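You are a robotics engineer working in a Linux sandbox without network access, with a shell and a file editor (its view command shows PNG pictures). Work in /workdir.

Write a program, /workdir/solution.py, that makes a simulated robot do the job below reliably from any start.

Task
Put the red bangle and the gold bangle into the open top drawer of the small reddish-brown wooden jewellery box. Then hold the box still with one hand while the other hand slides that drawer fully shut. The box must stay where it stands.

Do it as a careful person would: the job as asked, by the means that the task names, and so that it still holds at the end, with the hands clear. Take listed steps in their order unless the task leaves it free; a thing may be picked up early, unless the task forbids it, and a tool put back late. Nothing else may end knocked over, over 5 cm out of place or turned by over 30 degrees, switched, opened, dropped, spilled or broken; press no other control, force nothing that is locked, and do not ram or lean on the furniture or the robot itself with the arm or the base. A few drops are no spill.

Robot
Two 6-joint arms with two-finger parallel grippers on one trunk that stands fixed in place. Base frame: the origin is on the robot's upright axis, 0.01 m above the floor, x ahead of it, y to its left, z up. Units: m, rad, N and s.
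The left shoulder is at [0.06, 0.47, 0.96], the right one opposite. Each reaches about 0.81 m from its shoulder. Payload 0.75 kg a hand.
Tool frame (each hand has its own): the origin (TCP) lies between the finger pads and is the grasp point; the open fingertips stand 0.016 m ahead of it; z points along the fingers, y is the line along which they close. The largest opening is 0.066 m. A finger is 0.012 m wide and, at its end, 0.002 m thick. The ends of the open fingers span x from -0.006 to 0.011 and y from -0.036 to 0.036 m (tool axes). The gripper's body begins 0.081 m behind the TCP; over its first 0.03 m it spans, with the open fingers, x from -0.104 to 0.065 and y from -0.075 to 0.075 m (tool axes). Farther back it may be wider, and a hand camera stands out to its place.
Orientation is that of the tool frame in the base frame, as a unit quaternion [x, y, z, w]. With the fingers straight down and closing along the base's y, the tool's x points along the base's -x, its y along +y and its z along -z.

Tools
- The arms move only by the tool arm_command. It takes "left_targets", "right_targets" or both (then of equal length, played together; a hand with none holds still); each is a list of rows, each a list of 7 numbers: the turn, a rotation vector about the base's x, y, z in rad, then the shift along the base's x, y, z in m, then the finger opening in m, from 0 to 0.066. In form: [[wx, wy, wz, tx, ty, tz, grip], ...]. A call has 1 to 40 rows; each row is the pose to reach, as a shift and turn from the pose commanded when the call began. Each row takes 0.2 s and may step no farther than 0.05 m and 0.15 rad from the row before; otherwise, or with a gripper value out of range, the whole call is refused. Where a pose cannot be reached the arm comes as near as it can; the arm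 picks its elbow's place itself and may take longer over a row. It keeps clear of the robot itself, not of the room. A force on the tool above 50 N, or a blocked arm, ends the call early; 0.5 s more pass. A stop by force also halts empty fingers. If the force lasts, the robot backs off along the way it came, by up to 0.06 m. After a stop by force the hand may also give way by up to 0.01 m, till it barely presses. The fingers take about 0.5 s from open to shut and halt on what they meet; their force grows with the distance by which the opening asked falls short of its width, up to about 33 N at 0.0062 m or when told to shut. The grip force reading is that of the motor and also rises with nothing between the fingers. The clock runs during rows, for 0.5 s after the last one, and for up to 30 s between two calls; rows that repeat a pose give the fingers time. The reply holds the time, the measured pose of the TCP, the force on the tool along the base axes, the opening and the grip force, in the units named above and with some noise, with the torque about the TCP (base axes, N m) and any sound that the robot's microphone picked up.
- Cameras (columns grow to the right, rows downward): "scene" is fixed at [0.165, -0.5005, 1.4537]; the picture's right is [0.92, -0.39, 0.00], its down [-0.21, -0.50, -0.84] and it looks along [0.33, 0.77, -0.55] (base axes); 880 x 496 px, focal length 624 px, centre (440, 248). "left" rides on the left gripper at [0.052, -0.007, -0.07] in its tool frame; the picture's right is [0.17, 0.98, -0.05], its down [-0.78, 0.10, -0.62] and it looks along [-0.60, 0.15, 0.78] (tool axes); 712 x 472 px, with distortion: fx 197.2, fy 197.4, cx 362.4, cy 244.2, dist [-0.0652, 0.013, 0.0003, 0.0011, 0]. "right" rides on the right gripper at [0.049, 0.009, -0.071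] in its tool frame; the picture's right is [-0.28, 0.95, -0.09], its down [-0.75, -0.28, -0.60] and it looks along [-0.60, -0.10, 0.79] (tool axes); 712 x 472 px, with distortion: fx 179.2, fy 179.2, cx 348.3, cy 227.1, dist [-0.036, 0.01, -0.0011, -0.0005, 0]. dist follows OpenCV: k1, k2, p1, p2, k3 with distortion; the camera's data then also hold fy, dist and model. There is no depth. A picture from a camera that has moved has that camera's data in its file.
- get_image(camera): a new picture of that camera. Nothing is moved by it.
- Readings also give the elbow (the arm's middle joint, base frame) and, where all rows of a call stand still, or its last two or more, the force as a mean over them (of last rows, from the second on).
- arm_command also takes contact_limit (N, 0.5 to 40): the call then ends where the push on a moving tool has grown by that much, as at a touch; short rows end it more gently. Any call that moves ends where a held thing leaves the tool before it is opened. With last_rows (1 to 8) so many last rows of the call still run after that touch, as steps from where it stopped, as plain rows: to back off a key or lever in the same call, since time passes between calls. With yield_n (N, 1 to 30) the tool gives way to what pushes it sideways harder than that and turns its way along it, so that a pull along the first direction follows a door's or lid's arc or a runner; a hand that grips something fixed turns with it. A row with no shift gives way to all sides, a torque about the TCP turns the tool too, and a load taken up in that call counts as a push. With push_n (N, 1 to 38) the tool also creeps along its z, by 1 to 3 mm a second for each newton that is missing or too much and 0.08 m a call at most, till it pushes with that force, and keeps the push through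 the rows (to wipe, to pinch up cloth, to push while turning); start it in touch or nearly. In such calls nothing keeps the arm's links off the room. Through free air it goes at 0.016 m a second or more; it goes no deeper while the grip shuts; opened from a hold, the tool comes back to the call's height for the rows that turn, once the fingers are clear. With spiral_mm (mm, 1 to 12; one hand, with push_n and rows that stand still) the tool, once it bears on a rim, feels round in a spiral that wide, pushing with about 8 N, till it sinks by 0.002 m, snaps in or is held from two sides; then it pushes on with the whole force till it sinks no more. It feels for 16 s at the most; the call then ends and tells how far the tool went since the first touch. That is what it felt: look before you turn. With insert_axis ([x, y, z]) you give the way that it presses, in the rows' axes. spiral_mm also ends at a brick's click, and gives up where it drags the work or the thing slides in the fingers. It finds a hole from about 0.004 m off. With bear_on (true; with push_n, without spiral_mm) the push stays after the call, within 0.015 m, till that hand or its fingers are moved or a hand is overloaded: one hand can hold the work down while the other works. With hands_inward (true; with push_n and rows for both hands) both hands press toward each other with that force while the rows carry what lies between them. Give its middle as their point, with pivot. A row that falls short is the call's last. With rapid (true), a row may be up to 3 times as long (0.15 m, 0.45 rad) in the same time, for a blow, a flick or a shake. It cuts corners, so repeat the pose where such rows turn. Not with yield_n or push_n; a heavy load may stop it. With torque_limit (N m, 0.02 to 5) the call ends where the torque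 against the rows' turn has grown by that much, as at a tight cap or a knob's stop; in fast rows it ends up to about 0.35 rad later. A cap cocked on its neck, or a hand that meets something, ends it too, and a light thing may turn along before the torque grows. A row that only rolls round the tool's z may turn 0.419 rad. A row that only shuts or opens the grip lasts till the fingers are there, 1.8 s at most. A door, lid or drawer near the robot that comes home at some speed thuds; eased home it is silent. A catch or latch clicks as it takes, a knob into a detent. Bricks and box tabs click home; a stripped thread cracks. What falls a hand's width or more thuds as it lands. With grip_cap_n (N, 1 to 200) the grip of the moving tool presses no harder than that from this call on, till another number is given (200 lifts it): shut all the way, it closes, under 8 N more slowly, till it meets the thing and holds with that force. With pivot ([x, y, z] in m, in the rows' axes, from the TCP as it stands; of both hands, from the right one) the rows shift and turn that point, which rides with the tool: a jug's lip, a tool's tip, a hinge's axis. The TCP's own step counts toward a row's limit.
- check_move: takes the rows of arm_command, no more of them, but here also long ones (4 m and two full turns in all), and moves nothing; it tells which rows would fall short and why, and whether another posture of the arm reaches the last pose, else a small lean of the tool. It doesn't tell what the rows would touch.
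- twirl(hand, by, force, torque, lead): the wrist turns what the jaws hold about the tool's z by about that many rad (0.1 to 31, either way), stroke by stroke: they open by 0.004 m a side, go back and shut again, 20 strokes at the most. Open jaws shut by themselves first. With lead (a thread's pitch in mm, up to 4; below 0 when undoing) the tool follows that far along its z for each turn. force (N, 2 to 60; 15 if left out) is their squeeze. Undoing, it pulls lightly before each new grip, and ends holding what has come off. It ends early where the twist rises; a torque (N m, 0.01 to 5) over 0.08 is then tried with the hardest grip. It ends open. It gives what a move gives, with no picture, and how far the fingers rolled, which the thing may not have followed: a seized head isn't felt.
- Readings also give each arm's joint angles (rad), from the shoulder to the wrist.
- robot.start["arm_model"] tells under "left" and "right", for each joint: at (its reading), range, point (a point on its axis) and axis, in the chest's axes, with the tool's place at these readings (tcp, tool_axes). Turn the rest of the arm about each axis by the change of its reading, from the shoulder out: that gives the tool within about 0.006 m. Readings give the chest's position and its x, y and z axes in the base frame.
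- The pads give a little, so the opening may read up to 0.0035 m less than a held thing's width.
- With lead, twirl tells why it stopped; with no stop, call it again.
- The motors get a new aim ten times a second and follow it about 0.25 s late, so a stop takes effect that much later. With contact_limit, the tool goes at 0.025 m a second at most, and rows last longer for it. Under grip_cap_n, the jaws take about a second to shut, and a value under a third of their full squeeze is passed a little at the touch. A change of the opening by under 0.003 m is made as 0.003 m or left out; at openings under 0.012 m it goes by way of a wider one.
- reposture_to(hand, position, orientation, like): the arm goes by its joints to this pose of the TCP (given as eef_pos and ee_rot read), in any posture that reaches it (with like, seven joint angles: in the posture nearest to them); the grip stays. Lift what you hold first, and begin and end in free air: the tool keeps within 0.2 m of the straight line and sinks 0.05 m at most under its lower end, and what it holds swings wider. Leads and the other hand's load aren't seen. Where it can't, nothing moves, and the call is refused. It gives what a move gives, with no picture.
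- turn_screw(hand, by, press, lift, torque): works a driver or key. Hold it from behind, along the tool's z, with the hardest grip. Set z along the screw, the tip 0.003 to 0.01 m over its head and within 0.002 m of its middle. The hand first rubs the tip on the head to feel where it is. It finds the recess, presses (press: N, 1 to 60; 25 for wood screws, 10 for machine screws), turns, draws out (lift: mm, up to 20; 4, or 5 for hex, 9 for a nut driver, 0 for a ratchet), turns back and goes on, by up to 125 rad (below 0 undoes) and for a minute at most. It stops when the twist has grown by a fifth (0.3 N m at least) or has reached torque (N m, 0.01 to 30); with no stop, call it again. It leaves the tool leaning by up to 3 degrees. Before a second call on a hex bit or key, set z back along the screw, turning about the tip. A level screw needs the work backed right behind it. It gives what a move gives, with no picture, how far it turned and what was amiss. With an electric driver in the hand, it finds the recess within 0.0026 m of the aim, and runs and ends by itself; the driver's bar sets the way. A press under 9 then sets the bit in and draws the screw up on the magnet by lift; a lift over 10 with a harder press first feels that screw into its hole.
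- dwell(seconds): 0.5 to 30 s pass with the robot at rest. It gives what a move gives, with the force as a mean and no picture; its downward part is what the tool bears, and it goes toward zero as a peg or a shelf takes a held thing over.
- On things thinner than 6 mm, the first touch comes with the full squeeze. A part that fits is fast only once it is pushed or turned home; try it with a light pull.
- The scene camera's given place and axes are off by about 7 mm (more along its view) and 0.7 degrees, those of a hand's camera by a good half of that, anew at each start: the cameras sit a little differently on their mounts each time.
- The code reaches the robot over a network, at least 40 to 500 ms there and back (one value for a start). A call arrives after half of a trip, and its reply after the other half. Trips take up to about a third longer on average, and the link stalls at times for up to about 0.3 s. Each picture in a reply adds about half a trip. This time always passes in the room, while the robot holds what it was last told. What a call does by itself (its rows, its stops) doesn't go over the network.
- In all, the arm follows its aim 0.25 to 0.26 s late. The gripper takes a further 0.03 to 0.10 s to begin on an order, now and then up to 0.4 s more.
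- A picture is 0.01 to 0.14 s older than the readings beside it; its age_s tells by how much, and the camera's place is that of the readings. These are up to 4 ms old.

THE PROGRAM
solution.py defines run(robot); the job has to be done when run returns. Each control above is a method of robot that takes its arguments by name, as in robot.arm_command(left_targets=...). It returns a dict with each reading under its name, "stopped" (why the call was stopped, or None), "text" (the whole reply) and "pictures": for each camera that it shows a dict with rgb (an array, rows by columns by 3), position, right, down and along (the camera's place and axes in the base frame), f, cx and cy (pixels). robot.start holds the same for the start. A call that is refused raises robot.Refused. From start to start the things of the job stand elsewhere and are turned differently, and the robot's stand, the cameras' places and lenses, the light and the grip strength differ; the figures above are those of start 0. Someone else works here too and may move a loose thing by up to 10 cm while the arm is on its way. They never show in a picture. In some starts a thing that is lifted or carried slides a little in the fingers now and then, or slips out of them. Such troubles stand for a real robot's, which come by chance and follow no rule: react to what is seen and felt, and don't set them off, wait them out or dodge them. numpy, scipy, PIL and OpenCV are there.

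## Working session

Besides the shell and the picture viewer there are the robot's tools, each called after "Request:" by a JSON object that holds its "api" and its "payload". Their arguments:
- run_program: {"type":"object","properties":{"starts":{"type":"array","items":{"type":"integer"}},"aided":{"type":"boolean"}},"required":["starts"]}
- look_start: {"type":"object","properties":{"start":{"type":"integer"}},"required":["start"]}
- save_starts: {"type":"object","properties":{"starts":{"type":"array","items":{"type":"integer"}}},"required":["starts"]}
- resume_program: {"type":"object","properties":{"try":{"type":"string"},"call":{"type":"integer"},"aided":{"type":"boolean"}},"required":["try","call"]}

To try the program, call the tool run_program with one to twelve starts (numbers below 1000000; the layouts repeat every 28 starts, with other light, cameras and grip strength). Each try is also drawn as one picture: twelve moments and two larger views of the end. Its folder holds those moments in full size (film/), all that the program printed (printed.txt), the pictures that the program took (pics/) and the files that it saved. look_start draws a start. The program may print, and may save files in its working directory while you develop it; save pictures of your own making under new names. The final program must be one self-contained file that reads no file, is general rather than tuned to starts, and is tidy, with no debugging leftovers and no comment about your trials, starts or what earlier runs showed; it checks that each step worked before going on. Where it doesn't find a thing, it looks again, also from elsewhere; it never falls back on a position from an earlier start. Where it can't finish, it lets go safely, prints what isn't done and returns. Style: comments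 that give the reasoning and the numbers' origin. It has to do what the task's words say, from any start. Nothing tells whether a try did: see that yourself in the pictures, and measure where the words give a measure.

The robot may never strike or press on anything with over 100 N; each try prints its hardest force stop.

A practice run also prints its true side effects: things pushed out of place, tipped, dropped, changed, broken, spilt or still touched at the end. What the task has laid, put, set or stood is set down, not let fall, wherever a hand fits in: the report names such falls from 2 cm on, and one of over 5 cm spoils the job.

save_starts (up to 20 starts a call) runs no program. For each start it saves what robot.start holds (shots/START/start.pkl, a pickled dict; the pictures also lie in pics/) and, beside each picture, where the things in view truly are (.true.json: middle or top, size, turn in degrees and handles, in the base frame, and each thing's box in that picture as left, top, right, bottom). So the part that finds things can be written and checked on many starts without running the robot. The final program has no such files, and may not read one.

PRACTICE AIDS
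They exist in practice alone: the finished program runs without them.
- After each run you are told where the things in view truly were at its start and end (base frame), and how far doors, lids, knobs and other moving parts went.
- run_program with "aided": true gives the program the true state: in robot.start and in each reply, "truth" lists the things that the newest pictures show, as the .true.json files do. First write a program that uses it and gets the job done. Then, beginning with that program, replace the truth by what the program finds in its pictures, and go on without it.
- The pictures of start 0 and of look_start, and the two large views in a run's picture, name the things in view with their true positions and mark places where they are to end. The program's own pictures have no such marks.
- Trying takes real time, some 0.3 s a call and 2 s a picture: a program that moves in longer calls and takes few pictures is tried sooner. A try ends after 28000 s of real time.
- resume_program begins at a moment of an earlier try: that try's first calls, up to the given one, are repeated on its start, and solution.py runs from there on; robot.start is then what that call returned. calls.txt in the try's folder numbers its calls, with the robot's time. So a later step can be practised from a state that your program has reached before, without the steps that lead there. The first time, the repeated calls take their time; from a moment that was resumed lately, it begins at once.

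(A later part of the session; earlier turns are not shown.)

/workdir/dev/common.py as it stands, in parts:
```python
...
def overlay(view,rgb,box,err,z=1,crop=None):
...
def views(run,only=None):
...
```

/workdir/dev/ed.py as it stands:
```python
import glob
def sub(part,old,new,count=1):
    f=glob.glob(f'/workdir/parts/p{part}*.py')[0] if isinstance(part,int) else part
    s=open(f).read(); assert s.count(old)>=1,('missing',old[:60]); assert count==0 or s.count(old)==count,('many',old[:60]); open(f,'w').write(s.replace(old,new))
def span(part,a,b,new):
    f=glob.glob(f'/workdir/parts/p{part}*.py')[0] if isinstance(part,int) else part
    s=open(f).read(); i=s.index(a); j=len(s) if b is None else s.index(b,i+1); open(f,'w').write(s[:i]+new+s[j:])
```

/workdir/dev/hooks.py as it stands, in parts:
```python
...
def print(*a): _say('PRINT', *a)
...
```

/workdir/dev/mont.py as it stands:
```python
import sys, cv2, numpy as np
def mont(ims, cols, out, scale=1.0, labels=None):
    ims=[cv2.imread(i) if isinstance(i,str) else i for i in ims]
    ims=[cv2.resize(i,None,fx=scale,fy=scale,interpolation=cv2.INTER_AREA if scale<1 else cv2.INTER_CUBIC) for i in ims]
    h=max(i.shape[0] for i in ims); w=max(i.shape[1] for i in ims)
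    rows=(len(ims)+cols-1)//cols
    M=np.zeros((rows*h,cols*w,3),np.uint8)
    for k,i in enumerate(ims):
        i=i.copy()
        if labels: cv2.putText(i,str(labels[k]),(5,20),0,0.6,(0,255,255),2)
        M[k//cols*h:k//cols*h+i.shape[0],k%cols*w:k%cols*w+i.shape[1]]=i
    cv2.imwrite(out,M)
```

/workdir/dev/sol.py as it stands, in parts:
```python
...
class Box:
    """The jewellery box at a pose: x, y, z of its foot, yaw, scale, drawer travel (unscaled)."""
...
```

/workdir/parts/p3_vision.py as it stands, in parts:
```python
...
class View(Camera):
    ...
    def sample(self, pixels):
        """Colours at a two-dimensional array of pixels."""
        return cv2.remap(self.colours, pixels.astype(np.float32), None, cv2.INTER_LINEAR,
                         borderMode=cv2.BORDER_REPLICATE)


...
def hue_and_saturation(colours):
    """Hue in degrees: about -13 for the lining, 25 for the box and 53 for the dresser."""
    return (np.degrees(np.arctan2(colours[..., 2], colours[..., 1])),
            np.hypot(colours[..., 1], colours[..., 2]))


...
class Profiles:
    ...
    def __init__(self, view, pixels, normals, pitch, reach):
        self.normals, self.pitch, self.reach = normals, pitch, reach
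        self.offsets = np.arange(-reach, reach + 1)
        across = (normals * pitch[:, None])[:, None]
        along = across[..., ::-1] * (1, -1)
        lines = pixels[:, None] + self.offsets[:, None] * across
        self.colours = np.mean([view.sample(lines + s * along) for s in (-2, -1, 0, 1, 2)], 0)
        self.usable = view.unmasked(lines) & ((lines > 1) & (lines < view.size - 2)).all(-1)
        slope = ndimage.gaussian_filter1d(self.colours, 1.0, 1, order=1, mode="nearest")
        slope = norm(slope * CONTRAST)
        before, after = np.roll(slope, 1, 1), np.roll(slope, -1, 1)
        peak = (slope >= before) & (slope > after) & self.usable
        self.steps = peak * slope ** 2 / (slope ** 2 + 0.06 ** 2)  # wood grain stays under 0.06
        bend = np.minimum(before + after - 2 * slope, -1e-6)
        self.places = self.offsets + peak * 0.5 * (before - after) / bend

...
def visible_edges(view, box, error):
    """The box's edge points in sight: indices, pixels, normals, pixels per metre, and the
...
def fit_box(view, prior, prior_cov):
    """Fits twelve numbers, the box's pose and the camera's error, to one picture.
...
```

```bash
cd /workdir && cat > dev/t_acc.py <<'EOF'
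from common import *
rng=np.random.default_rng(0); good=[];bad=[]; ims=[];lab=[]
for f in sorted(glob.glob('runs/'+sys.argv[1])):
    V=list(views(f[5:]))
    for v in V:
        if v.name=='scene' or v.rec['tb'] is None: continue
        tb=v.rec['tb']; cov=np.diag(np.r_[.002,.002,.002,.005,.01,.002,[.04]*3,[.006]*3]**2)
        st,inf,sh,n=fit_box(v,np.r_[tb,v.error*[1,1,1,0,0,0]],cov)
        if n==0: continue
        good.append((sh,n,f[5:],v.n))
        if sh<.3+6/n and n>30: ims.append(overlay(v,v.rgb,Box(st),st[6:])); lab.append('%s:%d %.2f %d'%(f[5:],v.n,sh,n))
        for i in range(2):
            a=rng.uniform(0,6.3); st,inf,sh,n=fit_box(v,np.r_[tb+[.08*np.cos(a),.08*np.sin(a),0,rng.normal()*.2,0,0],v.error*[1,1,1,0,0,0]],cov)
            if n: bad.append((sh,n))
for name,L in (('good',good),('bad',bad)):
    A=np.array([l[:2] for l in L])
    for lo,hi in ((12,30),(30,60),(60,100),(100,400)):
        m=(A[:,1]>=lo)&(A[:,1]<hi); print(name,lo,m.sum(),np.percentile(A[m,0],[0,5,25,50,75,95,100]).round(2))
if ims: mont([cv2.resize(i,(480,318),interpolation=cv2.INTER_AREA) for i in ims[:12]],4,'dev/m1.png',1,lab)
EOF
export OMP_NUM_THREADS=1; time python dev/t_acc.py '00[67]*'; cp parts/p3_vision.py /tmp/p3.bak
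python - <<'EOF'
import sys; sys.path.insert(0,'dev')
from ed import *
sub(3,'''        self.steps = peak * slope ** 2 / (slope ** 2 + 0.06 ** 2)  # wood grain stays under 0.06
''','''        grain = np.clip(2.5 * np.median(slope, 1, keepdims=True), 0.025, 0.07)  # of wood or camera
        self.steps = peak * slope ** 2 / (slope ** 2 + grain ** 2)
''')
EOF
python dev/t_acc.py '00[67]*'
```

```text
good 12 12 [0.34 0.37 0.46 0.6  0.67 0.74 0.76]
good 30 14 [0.11 0.32 0.46 0.58 0.75 0.81 0.83]
good 60 21 [0.31 0.32 0.52 0.67 0.75 0.78 0.83]
good 100 41 [0.27 0.36 0.48 0.59 0.67 0.76 0.79]
bad 12 18 [0.01 0.06 0.12 0.22 0.4  0.46 0.5 ]
bad 30 36 [0.06 0.07 0.11 0.18 0.22 0.37 0.56]
bad 60 36 [0.06 0.09 0.12 0.17 0.27 0.45 0.6 ]
bad 100 77 [0.09 0.13 0.18 0.23 0.29 0.45 0.48]
good 12 12 [0.34 0.36 0.45 0.58 0.65 0.73 0.74]
good 30 14 [0.11 0.32 0.45 0.57 0.75 0.8  0.81]
good 60 21 [0.31 0.31 0.5  0.67 0.75 0.77 0.8 ]
good 100 41 [0.25 0.35 0.47 0.57 0.67 0.75 0.77]
bad 12 17 [0.08 0.1  0.18 0.24 0.38 0.48 0.55]
bad 30 36 [0.09 0.09 0.12 0.17 0.23 0.38 0.57]
bad 60 37 [0.09 0.12 0.14 0.18 0.29 0.45 0.59]
bad 100 76 [0.09 0.13 0.18 0.24 0.32 0.44 0.48]
real	0m9.082s
user	0m8.752s
sys	0m0.212s
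```

View /workdir/dev/m1.png

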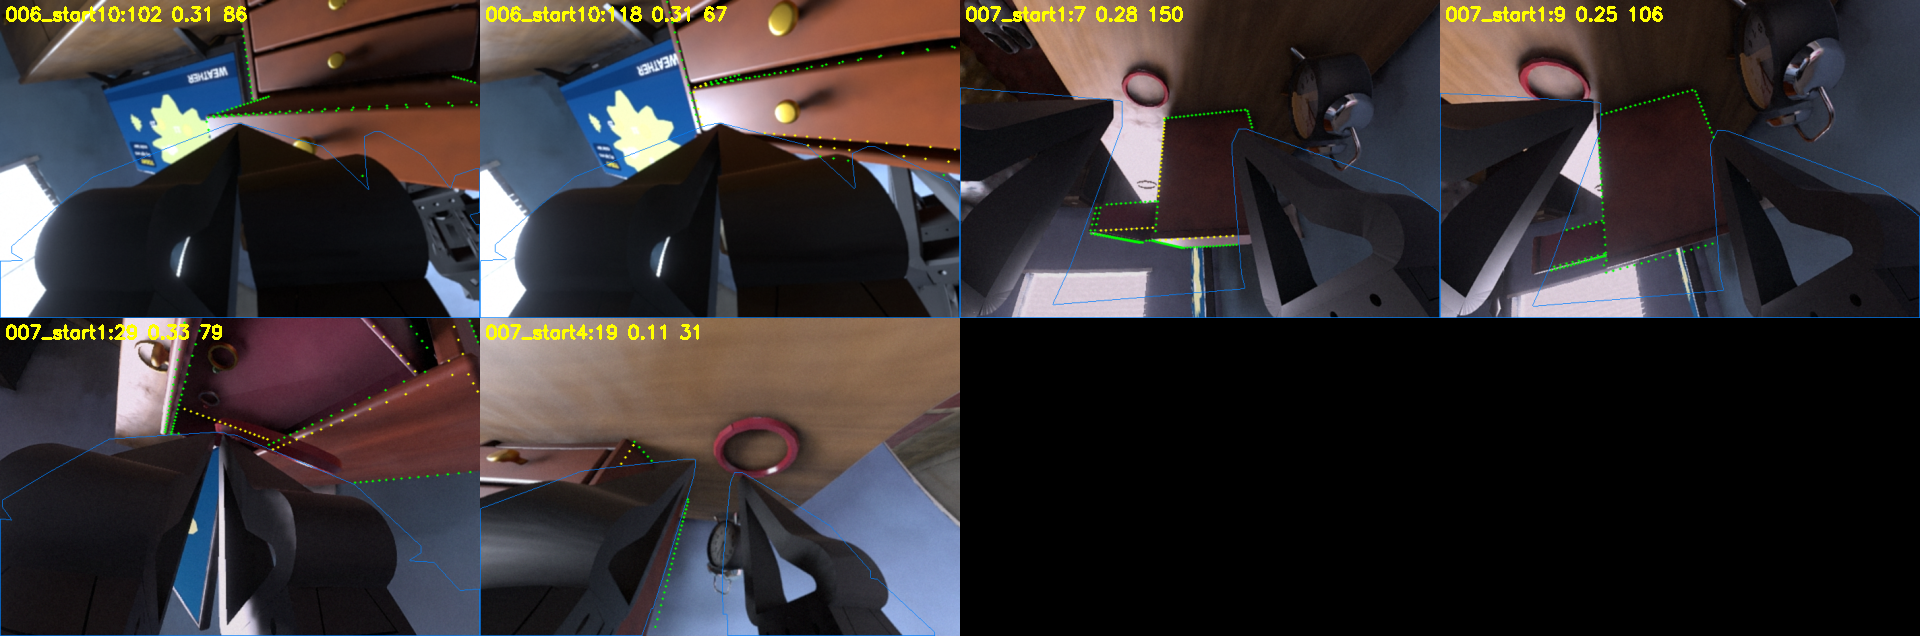

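```bash
cd /workdir && ls parts runs && cp /tmp/p3.bak parts/p3_vision.py && cat > dev/t_col.py <<'EOF'
from common import *
for f in sorted(glob.glob('runs/'+sys.argv[1])):
    acc={}
    for v in views(f[5:]):
        if v.rec['tb'] is None: continue
        tb=v.rec['tb']; cov=np.diag(np.r_[.002,.002,.002,.005,.01,.002,[.04]*3,[.006]*3]**2)
        st,inf,sh,n=fit_box(v,np.r_[tb,v.error*[1,1,1,0,0,0]],cov)
        if n<70: continue
        b=Box(st); idx,px,nr,zoom,sides=visible_edges(v,b,st[6:])
        for sg,side in zip((-1,1),sides):
            c=v.sample((px+sg*nr*3*np.clip(.0006*zoom,1,3)[:,None])[None])[0]
            for m in (1,2): acc.setdefault((v.name,m),[]).append(c[side==m])
    line=f[5:]
    for k in sorted(acc):
        c=np.vstack(acc[k]); h,s=hue_and_saturation(c)
        if len(c)>10: line+=' | %s%s h%s s%s'%(k[0][0],'_WL'[k[1]],np.percentile(h,[15,50,85]).round().astype(int),(100*np.percentile(s,[15,50])).round().astype(int))
    print(' '.join(line.split()))
EOF
OMP_NUM_THREADS=1 python dev/t_col.py '00[67]*'
```

```text
parts:
p1_base.py
p2_model.py
p3_vision.py
p4_rings.py
p5_arm.py
p6_world.py
p7_plan.py
p8_task.py

runs:
003_start16
004_start10
005_start15
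005_start3
006_start10
007_start0
007_start1
007_start11
007_start2
007_start4
007_start5
006_start10 | lW h[-4 10 20] s[30 43] | rW h[-7 17 34] s[19 39] | rL h[-45 -18 27] s[16 53] | sW h[25 38 46] s[41 52] | sL h[-23 -17 -12] s[27 52]
007_start0 | lW h[16 26 33] s[31 59] | lL h[-10 -4 6] s[33 62] | rW h[ 6 17 24] s[37 52] | rL h[-17 -13 -6] s[25 49] | sW h[19 26 33] s[53 64] | sL h[-12 -5 2] s[23 51]
007_start1 | lW h[-47 -23 0] s[12 29] | lL h[-38 -24 -13] s[27 48] | rW h[-8 1 7] s[41 54] | rL h[-25 -19 -9] s[30 36] | sW h[22 29 34] s[70 81] | sL h[-5 -2 2] s[33 56]
007_start11 | lW h[ 4 15 23] s[14 39] | lL h[-15 -7 10] s[30 56] | rW h[26 33 40] s[42 63] | rL h[-9 -5 1] s[38 62] | sW h[13 25 30] s[64 82] | sL h[-19 -16 -4] s[25 71]
007_start2 | lW h[ 8 22 34] s[17 37] | lL h[-10 -5 1] s[25 45] | rW h[16 25 35] s[37 54] | rL h[-5 -3 5] s[32 60] | sW h[20 25 37] s[50 59] | sL h[-14 -11 -4] s[25 54]
007_start4 | lW h[-13 1 16] s[21 36] | lL h[-30 -24 -17] s[30 53] | rW h[18 33 38] s[49 63] | rL h[-20 -13 10] s[14 30] | sW h[-3 14 23] s[47 66] | sL h[-29 -26 -15] s[38 65]
007_start5 | lW h[-24 -3 6] s[25 44] | lL h[-22 -16 10] s[41 55] | rW h[ 2 11 20] s[29 50] | rL h[-21 -17 8] s[31 62] | sW h[15 27 32] s[52 70] | sL h[-15 -13 -6] s[26 55]
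```

```bash
cd /workdir && ls . dev parts && wc -l parts/* && cat parts/p1_base.py parts/p2_model.py
```

```text
.:
dev
parts
pics
runs
shots
solution.py
start0

dev:
an0.py
an1.py
build.sh
common.py
ed.py
hooks.py
kin0.py
lg.sh
lib0.py
m1.png
m2.png
mont.py
reach.py
show.py
sol.py
t_acc.py
t_col.py
t_dims.py
t_err.py
t_hand.py
t_held.py
t_joint.py
t_plan.py
t_ring.py
t_scene.py
tab.py

parts:
p1_base.py
p2_model.py
p3_vision.py
p4_rings.py
p5_arm.py
p6_world.py
p7_plan.py
p8_task.py
   99 parts/p1_base.py
  164 parts/p2_model.py
  248 parts/p3_vision.py
   66 parts/p4_rings.py
  195 parts/p5_arm.py
  220 parts/p6_world.py
  288 parts/p7_plan.py
  248 parts/p8_task.py
 1528 total
"""Put two bangles into the open top drawer of a jewellery box, hold the box, shut the drawer.

Seeing.   A block model of the box is fitted to the edges in every picture. One Kalman filter
          holds the box's pose and size together with the pose errors of the three cameras, so
          each picture of the box also tells where that hand truly is. Bangles are found as
          rings on the plane on which the box stands.
Planning. Grasps, set-downs, viewpoints and the two closing poses are chosen among sampled
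          poses by reach and by clearance from the box, the table, the other arm and all
          places that were not seen to be empty.
Moving.   The arms are soft and their joints have play, and the force reading is mostly
          friction. So the play is taken up joint by joint, and a touch is known by the
          measured position no longer following the command.
"""
import itertools

import cv2
import numpy as np
from scipy import ndimage
from scipy.sparse import csgraph
from scipy.spatial import KDTree
from scipy.spatial.transform import Rotation

HANDS = ("left", "right")
UP = np.array([0.0, 0.0, 1.0])


class Failed(Exception):
    """A step did not work; the text says which."""


# ---------------------------------------------------------------- small geometry

def turn(vector):
    """Rotation matrix (or matrices) of a rotation vector (or vectors)."""
    return Rotation.from_rotvec(vector).as_matrix()


def turn_of(matrix):
    return Rotation.from_matrix(matrix).as_rotvec()


def about(axis, angle):
    """Rotation about the axis "x", "y" or "z"; the angle may be an array."""
    return turn(np.multiply.outer(angle, np.eye(3)["xyz".index(axis)]))


def turned(axes, vectors):
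    """Each vector turned by its own matrix."""
    return np.einsum("...ij,...j->...i", axes, vectors)


def placed(position, axes, points):
    """The same points carried to one pose or to many."""
    return position[..., None, :] + points @ np.swapaxes(axes, -1, -2)


def norm(vectors):
    return np.sqrt(np.einsum("...i,...i->...", vectors, vectors))


def unit(vectors):
    return vectors / (norm(vectors)[..., None] + 1e-12)


def ramp(value, zero, one):
    """0 at `zero`, 1 at `one`, straight in between and level beyond."""
    return np.clip((value - zero) / (one - zero), 0.0, 1.0)


def combinations(*choices):
    """All combinations of the choices, as one array per choice."""
    return np.array(list(itertools.product(*choices)), float).T


def circle(count):
    """Unit vectors round the z axis."""
    angle = np.arange(count) * 2 * np.pi / count
    return np.stack([np.cos(angle), np.sin(angle), np.zeros(count)], -1)


def block_distance(points, low, high):
    """Distance of points from an upright block, below zero inside it."""
    x, y, z = (np.maximum(low[i] - points[..., i], points[..., i] - high[i]) for i in range(3))
    outside = np.sqrt(np.maximum(x, 0) ** 2 + np.maximum(y, 0) ** 2 + np.maximum(z, 0) ** 2)
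    return outside + np.minimum(np.maximum(np.maximum(x, y), z), 0)


def block_entry(eye, points, low, high):
    """For each point and block: the share of the way from the eye at which the line of sight
    enters the block, infinite if it never does."""
    enter, leave = -np.inf, np.inf
    for i in range(3):
        way = points[:, i, None] - eye[i] + 1e-12
        one, two = (low[:, i] - eye[i]) / way, (high[:, i] - eye[i]) / way
        enter = np.maximum(enter, np.minimum(one, two))
        leave = np.minimum(leave, np.maximum(one, two))
    return np.where((enter < leave) & (enter > 0), enter, np.inf)


# ---------------------------------------------------------------- shapes

# The box's proportions, measured from pictures of it, for a box 0.197 m wide. Its true size is
# fitted as a scale, which the bangles share. Axes: x to the right as one faces the drawers,
# y toward the back, z up; the origin is the middle of its foot.
HALF_W, HALF_D, HEIGHT = 0.0983, 0.0735, 0.191
BOARD = 0.0065
SIDE_Y = -0.069                                                       # the top juts out beyond
FRONT_X, FRONT_Y, FRONT_Z = 0.0846, (-0.0738, -0.0676), (0.141, 0.178)  # top drawer's front, shut
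TRAY_X, TRAY_Y, TRAY_Z = 0.0787, (-0.064, 0.057), (0.146, 0.1746)     # its inside, floor to rim
TRAY_UNDER = 0.140
TRINKETS_Y = -0.027                                                   # finger rings lie up to here
LINING_WALL = 0.0037
KNOB_Z = 0.160
FULL_TRAVEL = 0.098
RING_RADIUS, TUBE_RADIUS = 0.0297, 0.0038                            # a bangle is a torus
# The dresser grows with the box: its top is this high at scale 1, give or take the robot's
# stand. That only guides the first search; the cameras and the fingers measure the height.
DRESSER_HEIGHT = 0.774
OTHER, WOOD, LINING = 0, 1, 2


def box_blocks():
    """The box as blocks: rows of x, y and z ranges, material, and 1 if part of the drawer."""
    inner, under = HALF_W - BOARD, HEIGHT - BOARD
    outer, bottom = TRAY_X + LINING_WALL, TRAY_UNDER
    return np.array([
        (-HALF_W, HALF_W, -HALF_D, HALF_D, under, HEIGHT, WOOD, 0),
        (-HALF_W, -inner, SIDE_Y, HALF_D, 0, under, WOOD, 0),
        (inner, HALF_W, SIDE_Y, HALF_D, 0, under, WOOD, 0),
        (-inner, inner, HALF_D - BOARD, HALF_D, 0, under, WOOD, 0),
        (-inner, inner, FRONT_Y[0], HALF_D, 0, TRAY_UNDER - 0.002, WOOD, 0),
        (-FRONT_X, FRONT_X, *FRONT_Y, *FRONT_Z, WOOD, 1),
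        (-outer, outer, FRONT_Y[1], TRAY_Y[1], bottom, TRAY_Z[0], LINING, 1),
        (-outer, -TRAY_X, FRONT_Y[1], TRAY_Y[1], *TRAY_Z, LINING, 1),
        (TRAY_X, outer, FRONT_Y[1], TRAY_Y[1], *TRAY_Z, LINING, 1),
        (-outer, outer, FRONT_Y[1], TRAY_Y[0], *TRAY_Z, LINING, 1),
        (-outer, outer, TRAY_Y[1], TRAY_Y[1] + LINING_WALL, bottom, TRAY_Z[1], LINING, 1),
        (-0.06, 0.06, TRAY_Y[0], TRINKETS_Y, TRAY_Z[0], TRAY_Z[0] + 0.006, LINING, 1),
        (-0.006, 0.006, FRONT_Y[0] - 0.014, FRONT_Y[0], KNOB_Z - 0.006, KNOB_Z + 0.006, OTHER, 1)])


def box_edges(spacing=0.007):
    """Points on the box's telling edges: place, direction, and 1 if part of the drawer."""
    lines = []
    for y in (-HALF_D, HALF_D):
        lines.append(((-HALF_W, y, HEIGHT), (HALF_W, y, HEIGHT), 0))
    lines.append(((-HALF_W, -HALF_D, HEIGHT - BOARD), (HALF_W, -HALF_D, HEIGHT - BOARD), 0))
    lines.append(((-HALF_W, HALF_D, 0), (HALF_W, HALF_D, 0), 0))
    for y, z in itertools.product(FRONT_Y, FRONT_Z):
        lines.append(((-FRONT_X, y, z), (FRONT_X, y, z), 1))
    for side in (-1, 1):
        x = side * HALF_W
        lines += [((x, -HALF_D, z), (x, HALF_D, z), 0) for z in (0, HEIGHT)]
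        lines += [((x, y, 0), (x, y, HEIGHT - BOARD), 0) for y in (SIDE_Y, HALF_D)]
        x = side * FRONT_X
        lines += [((x, y, FRONT_Z[0]), (x, y, FRONT_Z[1]), 1) for y in FRONT_Y]
        outer = TRAY_X + LINING_WALL
        for x, z in ((outer, TRAY_Z[1]), (outer, TRAY_UNDER), (TRAY_X, TRAY_Z[0])):
            lines.append(((side * x, TRAY_Y[0], z), (side * x, TRAY_Y[1], z), 1))
    rows = []
    for start, end, slides in lines:
        span = np.subtract(end, start)
        count = round(norm(span) / spacing)
        rows += [np.r_[start + span * (i + 0.5) / count, unit(span), slides] for i in range(count)]
    rows = np.array(rows)
    return rows[:, :3], rows[:, 3:6], rows[:, 6]


BLOCKS = box_blocks()
EDGE_POINTS, EDGE_WAYS, EDGE_SLIDES = box_edges()


class Box:
    """The jewellery box at a pose: x, y, z of its foot, yaw, scale, drawer travel (unscaled)."""

    def __init__(self, pose):
        self.origin = np.array(pose[:3])
        self.yaw, self.scale, self.travel = pose[3:6]
        self.axes = about("z", self.yaw)
        self.table = self.origin[2]
        self.pull = np.array([0, -self.travel, 0])
        self.low = BLOCKS[:, 0:6:2] + np.outer(BLOCKS[:, 7], self.pull)
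        self.high = BLOCKS[:, 1:6:2] + np.outer(BLOCKS[:, 7], self.pull)

    def world(self, points):
        return self.origin + self.scale * np.asarray(points) @ self.axes.T

    def local(self, points):
        return (points - self.origin) @ self.axes / self.scale

    def first_hit(self, eye, points):
        """For sight lines to the points: the share of the way at which each meets the box
        (infinite if it never does) and the material there."""
        enter = block_entry(self.local(eye), self.local(points), self.low, self.high)
        share = enter.min(1)
        return share, np.where(np.isfinite(share), BLOCKS[enter.argmin(1), 6], OTHER).astype(int)

    def may_hide(self, eye, points, margin=0.0):
        """Whether sight lines come near the box at all; much quicker than `hides`."""
        low, high = self.low.min(0) - margin, self.high.max(0) + margin
        enter = block_entry(self.local(eye), self.local(points), low[None], high[None])
        return (enter[:, 0] < 1) | (block_distance(self.local(eye), low, high) <= 0)

    def hides(self, eye, points):
        hidden = self.may_hide(eye, points)
        points = points[hidden]
        hidden[hidden] = (1 - self.first_hit(eye, points)[0]) * norm(points - eye) > 0.001
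        return hidden

    def distance(self, points):
        """Distance of points from the box; exact where they are near it."""
        points = self.local(points)
        gap = block_distance(points, self.low.min(0), self.high.max(0))
        near = gap < 0.04
        gap[near] = np.min([block_distance(points[near], low, high)
                            for low, high in zip(self.low, self.high)], 0)
        return self.scale * gap


class Ring:
    """A bangle's centre and axes (z is square to its plane)."""

    def __init__(self, centre, axes=np.eye(3)):
        self.centre, self.axes = centre, axes

    def points(self, scale, count=16):
        return self.centre + RING_RADIUS * scale * circle(count) @ self.axes.T


# The hand, in its tool frame: the task's figures, and the outline seen in pictures of it.
TIP = np.array([0.003, 0.0, 0.016])   # middle of the fingers' ends
TIP_HALF = 0.005
WIDE_OPEN = 0.066


def hand_outline(opening, camera):
    """Points on the edges of the hand's convex parts. The two fingers come first."""
    # Each part is a stack of rectangles: z, x from, x to, y from, y to.
    x, y, z = camera
    half = opening / 2
    fingers = [[(TIP[2], TIP[0] - TIP_HALF, TIP[0] + TIP_HALF, side * half, side * (half + 0.002)),
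                (-0.040, -0.027, 0.027, side * half, side * (half + 0.023)),
                (-0.055, -0.027, 0.027, side * half, side * (half + 0.026))] for side in (-1, 1)]
    slides = [[(-0.055, -0.022, 0.022, side * half, side * (half + 0.036)),
               (-0.081, -0.022, 0.022, side * half, side * (half + 0.042))] for side in (-1, 1)]
    rail = [(-0.081, -0.030, 0.030, -0.075, 0.075), (-0.095, -0.030, 0.030, -0.075, 0.075)]
    wrist = [(-0.095, -0.032, 0.026, -0.030, 0.030), (-0.215, -0.030, 0.030, -0.030, 0.030)]
    housing = [(-0.096, -0.106, -0.070, -0.023, 0.023), (-0.135, -0.112, -0.030, -0.023, 0.023)]
    lens = [(z + 0.005, x - 0.004, x + 0.012, y - 0.01, y + 0.01),
            (z - 0.018, x - 0.020, x + 0.015, y - 0.01, y + 0.01)]
    outlines = []
    for part in fingers + slides + [rail, wrist, housing, lens]:
        spacing = 0.007 if part in fingers else 0.02
        points = set()
        for one, two in zip(part, part[1:]):
            for z, x0, x1, y0, y1 in np.linspace(one, two, 2 + int((one[0] - two[0]) / spacing)):
                points.update(itertools.product(
                    np.linspace(x0, x1, 2 + int((x1 - x0) / 0.035)),
                    np.linspace(y0, y1, 2 + int(abs(y1 - y0) / 0.035)), [z]))
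        outlines.append(np.array(sorted(points)))
    return outlines
```

```bash
cd /workdir && cat parts/p3_vision.py parts/p4_rings.py
```

```text
# ---------------------------------------------------------------- pictures

class Camera:
    """A camera at its given place. An `error` is the turn about `pivot` and the shift (six
    numbers, along `frame`) by which it truly lies off that place."""

    def __init__(self, picture, pivot=None, frame=None):
        self.position = np.array(picture["position"], float)
        self.axes = np.array([picture["right"], picture["down"], picture["along"]], float).T
        self.focal = np.array([picture["f"], picture.get("fy", picture["f"])])
        self.centre = np.array([picture["cx"], picture["cy"]]) - 0.5
        self.dist = np.array(picture.get("dist", np.zeros(5)), float)
        self.size = np.array(np.shape(picture["rgb"])[1::-1])
        self.pivot = self.position if pivot is None else pivot
        self.frame = self.axes if frame is None else frame
        self.error = np.zeros(6)
        # The lens polynomial folds back far off the axis; beyond that nothing is in view.
        r2 = np.linspace(0, 3, 301) ** 2
        rising = 1 + r2 * (3 * self.dist[0] + r2 * (5 * self.dist[1] + 7 * r2 * self.dist[4]))
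        self.widest = r2[np.cumprod(rising > 0.1) > 0].max()

    def true_pose(self, error=None):
        error = self.error if error is None else error
        twist = turn(self.frame @ error[:3])
        eye = self.pivot + twist @ (self.position - self.pivot) + self.frame @ error[3:]
        return eye, twist @ self.axes

    @property
    def eye(self):
        return self.true_pose()[0]

    def lens(self, local):
        """Pixels of points given in the camera's axes, and whether they are in the picture."""
        flat = local[..., :2] / np.maximum(local[..., 2:], 1e-3)
        r2 = (flat ** 2).sum(-1)
        inside = (r2 < self.widest) & (local[..., 2] > 0.02)
        flat = flat * np.sqrt(np.minimum(1, self.widest / (r2 + 1e-12)))[..., None]
        x, y, r2 = flat[..., 0], flat[..., 1], np.minimum(r2, self.widest)
        k1, k2, p1, p2, k3 = self.dist
        radial = 1 + r2 * (k1 + r2 * (k2 + r2 * k3))
        bent = np.stack([x * radial + 2 * p1 * x * y + p2 * (r2 + 2 * x * x),
                         y * radial + p1 * (r2 + 2 * y * y) + 2 * p2 * x * y], -1)
        pixels = bent * self.focal + self.centre
        return pixels, inside & ((pixels > 2) & (pixels < self.size - 3)).all(-1)

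    def project(self, points, error=None):
        eye, axes = self.true_pose(error)
        return self.lens((points - eye) @ axes)


class View(Camera):
    """A picture with its camera. Colours are kept as log brightness, log red/green and
    log green/blue: shadows hardly change the last two, and a colour cast only shifts them."""

    def __init__(self, name, picture, pivot=None, frame=None):
        super().__init__(picture, pivot, frame)
        self.name = name
        smooth = cv2.GaussianBlur(np.asarray(picture["rgb"], np.float32), (0, 0), 0.7)
        red, green, blue = np.log(smooth + 8).transpose(2, 0, 1)  # 8 tames the grain in the dark
        self.colours = np.dstack([(red + green + blue) / 3, red - green, green - blue])
        self.robot_mask = np.zeros(red.shape, np.uint8)

    def mask_out(self, parts):
        """Marks the pixels that these convex parts of the robot cover."""
        for points in parts:
            local = (points - self.position) @ self.axes
            pixels = self.lens(local[local[:, 2] > 0.005])[0]
            if len(pixels) > 2:
                cv2.fillConvexPoly(self.robot_mask, cv2.convexHull(pixels.astype(np.int32)), 1)

    def unmasked(self, pixels):
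        column, row = np.moveaxis(np.clip(pixels.round().astype(int), 0, self.size - 1), -1, 0)
        return self.robot_mask[row, column] == 0

    def sample(self, pixels):
        """Colours at a two-dimensional array of pixels."""
        return cv2.remap(self.colours, pixels.astype(np.float32), None, cv2.INTER_LINEAR,
                         borderMode=cv2.BORDER_REPLICATE)


# A change of hue tells more than one of brightness, which any shadow makes.
CONTRAST = np.array([1.0, 2.5, 2.5], np.float32)


def hue_and_saturation(colours):
    """Hue in degrees: about -13 for the lining, 25 for the box and 53 for the dresser."""
    return (np.degrees(np.arctan2(colours[..., 2], colours[..., 1])),
            np.hypot(colours[..., 1], colours[..., 2]))


def likeness(colours):
    """How well colours suit OTHER, WOOD and LINING, with room for colour casts."""
    hue, saturation = hue_and_saturation(colours)
    tinted = ramp(saturation, 0.1, 0.3)
    return np.stack([np.ones_like(hue), tinted * ramp(hue, -12, 8) * ramp(hue, 55, 36),
                     tinted * ramp(hue, -55, -35) * ramp(hue, 22, 2)], -1)


class Profiles:
    """The colours along short lines across an expected outline, and the steps in them."""

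    def __init__(self, view, pixels, normals, pitch, reach):
        self.normals, self.pitch, self.reach = normals, pitch, reach
        self.offsets = np.arange(-reach, reach + 1)
        across = (normals * pitch[:, None])[:, None]
        along = across[..., ::-1] * (1, -1)
        lines = pixels[:, None] + self.offsets[:, None] * across
        self.colours = np.mean([view.sample(lines + s * along) for s in (-2, -1, 0, 1, 2)], 0)
        self.usable = view.unmasked(lines) & ((lines > 1) & (lines < view.size - 2)).all(-1)
        slope = ndimage.gaussian_filter1d(self.colours, 1.0, 1, order=1, mode="nearest")
        slope = norm(slope * CONTRAST)
        before, after = np.roll(slope, 1, 1), np.roll(slope, -1, 1)
        peak = (slope >= before) & (slope > after) & self.usable
        self.steps = peak * slope ** 2 / (slope ** 2 + 0.06 ** 2)  # wood grain stays under 0.06
        bend = np.minimum(before + after - 2 * slope, -1e-6)
        self.places = self.offsets + peak * 0.5 * (before - after) / bend

    def beside(self, offset):
        """The colours this many steps farther along each line."""
        return self.colours[:, np.clip(self.offsets + self.reach + offset, 0, 2 * self.reach)]

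    def jacobian(self, outline, state):
        """How far each point of outline(state) moves along its line, per unit of the state."""
        here = outline(state)
        moves = [outline(state + 1e-5 * way) - here for way in np.eye(len(state))]
        return (np.array(moves) * self.normals).sum(-1).T / (1e-5 * self.pitch[:, None])


def align(profiles, strength, jacobian, prior_offset, prior_cov, starts):
    """The change of state that lays an outline on the picture's edges.

    Neighbouring edges make false minima, so many starts drawn from the prior are pulled toward
    nearby edges with a shrinking capture range, and the one with the best support wins.
    Returns the change, its information matrix and each point's support (0 to 1).
    """
    # Neighbouring points share the model's errors, so each counts only as one with an error of
    # three steps would.
    point_weight = 1 / 3.0 ** 2
    prior = np.linalg.inv(prior_cov)
    draws = np.random.default_rng(0).standard_normal((starts, len(prior)))
    states = prior_offset + draws @ np.linalg.cholesky(prior_cov).T
    states[0] = 0
    rows = np.arange(len(jacobian))
    outer = jacobian[:, :, None] * jacobian[:, None]
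    for width in (6.0, 4.0, 2.5, 1.5) if starts > 1 else (2.0, 1.5):
        kernel = np.exp(-0.5 * (np.subtract.outer(profiles.offsets, profiles.offsets) / width) ** 2)
        kernel[:, [0, -1]] = 0
        near = strength @ kernel
        target = (strength * profiles.places) @ kernel / (near + 1e-9)
        for _ in range(4):
            at = np.clip((states @ jacobian.T).round().astype(int) + profiles.reach,
                         0, 2 * profiles.reach)
            support = np.minimum(near[rows, at], 1)
            weight = point_weight * support / (support + 0.3)
            information = np.tensordot(weight, outer, 1)
            pull = (weight * target[rows, at]) @ jacobian + prior @ prior_offset
            states = np.linalg.solve(information + prior, pull[..., None])[..., 0]
    off = states - prior_offset
    best = np.argmax(support.sum(1) - 0.5 * np.einsum("si,ij,sj->s", off, prior, off))
    return states[best], information[best], support[best]


# ---------------------------------------------------------------- finding the box

def visible_edges(view, box, error):
    """The box's edge points in sight: indices, pixels, normals, pixels per metre, and the
    materials on their two sides."""
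    eye = view.true_pose(error)[0]
    points = box.world(EDGE_POINTS + np.outer(EDGE_SLIDES, box.pull))
    pixels, inside = view.project(points, error)
    index = np.flatnonzero(inside & view.unmasked(pixels) & ~box.hides(eye, points))
    points, pixels, ways = points[index], pixels[index], EDGE_WAYS[index] @ box.axes.T
    aside = 0.0015 * unit(np.cross(ways, points - eye))
    along = unit(view.project(points + 0.001 * ways, error)[0] - pixels)
    across = view.project(points + aside, error)[0] - pixels
    across -= along * (across * along).sum(-1, keepdims=True)
    sides = [box.first_hit(eye, points + side * aside)[1] for side in (-1, 1)]
    return index, pixels, unit(across), norm(across) / 0.0015, sides


def fit_box(view, prior, prior_cov):
    """Fits twelve numbers, the box's pose and the camera's error, to one picture.

    Returns them, their information matrix, the share of the outline that lies on fitting
    edges, and the number of outline points in sight.
    """
    state = prior.copy()
    for starts, reach in ((150, 45), (20, 15), (1, 8)):
        index, pixels, normals, zoom, sides = visible_edges(view, Box(state), state[6:])
        outline_points = sides[0] != sides[1]
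        if outline_points.sum() < 12:
            return prior, np.zeros((12, 12)), 0.0, 0
        profiles = Profiles(view, pixels, normals, np.clip(0.0006 * zoom, 1, 3), reach)
        rows = np.arange(len(index))
        one, two = likeness(profiles.beside(-3)), likeness(profiles.beside(3))
        suits = one[rows, :, sides[0]] * two[rows, :, sides[1]]
        # Where the materials differ, the same colour on both sides speaks against a step.
        for side, colour in ((sides[0], two), (sides[1], one)):
            suits *= 1 - 0.6 * colour[rows, :, side] * (outline_points & (side != OTHER))[:, None]
        # Creases within one material are rounded and shiny, so they count less.
        strength = profiles.steps * (0.25 + 0.75 * suits) * np.where(outline_points, 1, 0.25)[:, None]

        def outline(numbers):
            box = Box(numbers)
            points = box.world(EDGE_POINTS[index] + np.outer(EDGE_SLIDES[index], box.pull))
            return view.project(points, numbers[6:])[0]

        change, information, support = align(profiles, strength, profiles.jacobian(outline, state),
                                             prior - state, prior_cov, starts)
        state = state + change
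    return state, information, support[outline_points].mean(), outline_points.sum()


def box_guesses(view, count=10):
    """Rough poses of the box, from anywhere in the arms' reach: a top of its wood's colour,
    redder than what lies around it, with the lining's colour before one long side."""
    blurred = cv2.GaussianBlur(view.colours, (0, 0), 2)
    like = likeness(blurred)
    edges = np.hypot(*[norm(cv2.Sobel(blurred, -1, *order) * CONTRAST) for order in ((1, 0), (0, 1))])
    edges = cv2.GaussianBlur(ramp(edges / 8, 0.02, 0.1), (0, 0), 2)
    top = combinations((-0.08, -0.03, 0.03, 0.08), (-0.055, 0, 0.055), [HEIGHT]).T
    tray = combinations((-0.06, -0.02, 0.02, 0.06), (-0.135, -0.1), [TRAY_Z[1]]).T
    rim = EDGE_POINTS[:, 2] >= FRONT_Z[1]
    rim = (EDGE_POINTS - np.outer(EDGE_SLIDES, (0, FULL_TRAVEL, 0)))[rim][::4]
    x, y, yaw, scale = combinations(np.arange(0.3, 0.85, 0.0125), np.arange(-0.6, 0.6, 0.0125),
                                    [0], (0.96, 1.04, 1.12))
    poses = np.stack([x, y, DRESSER_HEIGHT * scale - 0.01, yaw, scale, x * 0 + FULL_TRAVEL], 1)

    def mean_of(image, points):
        points = poses[:, None, :3] + poses[:, 4, None, None] * (points @ about("z", -poses[:, 3]))
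        pixels, inside = view.project(points)
        column, row = np.moveaxis(np.clip(pixels.round().astype(int), 0, view.size - 1), -1, 0)
        return np.where(inside & view.unmasked(pixels), image[row, column], 0.25).mean(1)

    plain_wood = like[..., WOOD] * (1 - edges)
    poses = poses[np.argsort(-mean_of(plain_wood, 0.05 * circle(8) + HEIGHT * UP))[:1500]]
    yaws = np.radians(np.arange(-180, 180, 10))
    poses = np.repeat(poses, len(yaws), 0)
    poses[:, 3] = np.resize(yaws, len(poses))
    score = mean_of(plain_wood, top) + mean_of(like[..., LINING], tray) + 1.5 * mean_of(edges, rim)
    guesses = []
    for _ in range(count):
        best = poses[score.argmax()]
        guesses.append(best)
        score[(norm(poses[:, :2] - best[:2]) < 0.04) & (np.cos(poses[:, 3] - best[3]) > 0.95)] = -1
    return guesses


# ---------------------------------------------------------------- finding bangles

def ring_evidence(view, box, centres, axes, count=32):
    """For each supposed bangle: how clearly a tube runs there (0 to 1), and how much redder
    than its background the tube is.

    A tube differs from what lies on both sides of it in the same way, which no plain edge does.
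    """
    eye, spokes = view.eye, circle(count)
    points = placed(centres, axes, RING_RADIUS * box.scale * spokes)
    tangents = np.cross(UP, spokes) @ np.swapaxes(axes, -1, -2)
    pixels, seen = view.project(points)
    aside = TUBE_RADIUS * box.scale * unit(np.cross(tangents, points - eye))
    aside = view.project(points + aside)[0] - pixels
    seen &= view.unmasked(pixels)
    suspect = box.may_hide(eye, centres, 1.5 * RING_RADIUS)
    seen[suspect] &= ~box.hides(eye, points[suspect].reshape(-1, 3)).reshape(-1, count)
    beyond = aside * 1.35 + unit(aside) * 1.2
    one, two = view.sample(pixels - beyond), view.sample(pixels + beyond)
    tube = [view.sample(pixels + share * aside) for share in (-0.55, 0, 0.55)]
    ridge = np.maximum([((c - one) * (c - two)) @ CONTRAST ** 2 for c in tube], 0)
    ridge = (ridge / (ridge + 0.25 ** 2)).mean(0) * seen  # wood grain stays well under 0.25
    # A short visible arc proves little, so a quarter circle of doubt is always counted in.
    score = 1.25 * ridge.sum(1) / (seen.sum(1) + count / 4)
    redness = (tube[1] - (one + two) / 2) @ (0, 1, -1)
    return score, (redness * ridge).sum(1) / (ridge.sum(1) + 1e-6)


def refine_ring(view, box, ring, pivot, shift, tilt, draws=300):
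    """The best bangle near this one, by drawing poses ever closer round the best so far.
    `shift` and `tilt` are the spreads of its place and of its turn about `pivot`."""
    random = np.random.default_rng(0)
    prior = np.r_[np.broadcast_to(tilt, 3), np.broadcast_to(shift, 3)]
    mean, root = np.zeros(6), np.eye(6)
    for _ in range(6):
        trials = np.vstack([mean, mean + random.standard_normal((draws, 6)) @ root.T])
        twist = turn(trials[:, :3] * prior[:3])
        centres = pivot + twist @ (ring.centre - pivot) + trials[:, 3:] * prior[3:]
        score, redness = ring_evidence(view, box, centres, twist @ ring.axes)
        order = np.argsort(0.004 * (trials ** 2).sum(1) - score)[:20]
        mean = trials[order[0]]
        root = np.linalg.cholesky(0.7 * np.cov(trials[order].T) + 1e-4 * np.eye(6))
    best = order[0]
    return Ring(centres[best], twist[best] @ ring.axes), score[best], redness[best]


def rings_among(view, box, centres, tilt):
    """The bangles that lie at any of these places, the clearest first, each with its score
    and redness."""
    pixels, inside = view.project(centres)
    centres = centres[inside]
    if len(centres) == 0:
        return []
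    rough = np.concatenate([ring_evidence(view, box, part, np.eye(3), 10)[0]
                            for part in np.array_split(centres, 1 + len(centres) // 5000)])
    centres = centres[np.argsort(-rough)[:600]]
    score = ring_evidence(view, box, centres, np.eye(3))[0]
    found = []
    while len(found) < 4 and score.max() > 0.15:
        centre = centres[score.argmax()]
        score[norm(centres - centre) < 0.015] = 0
        spread = (0.002, 0.002, 0.001 + tilt * RING_RADIUS)
        found.append(refine_ring(view, box, Ring(centre), centre, spread, tilt))
    return sorted(found, key=lambda each: -each[1])
```

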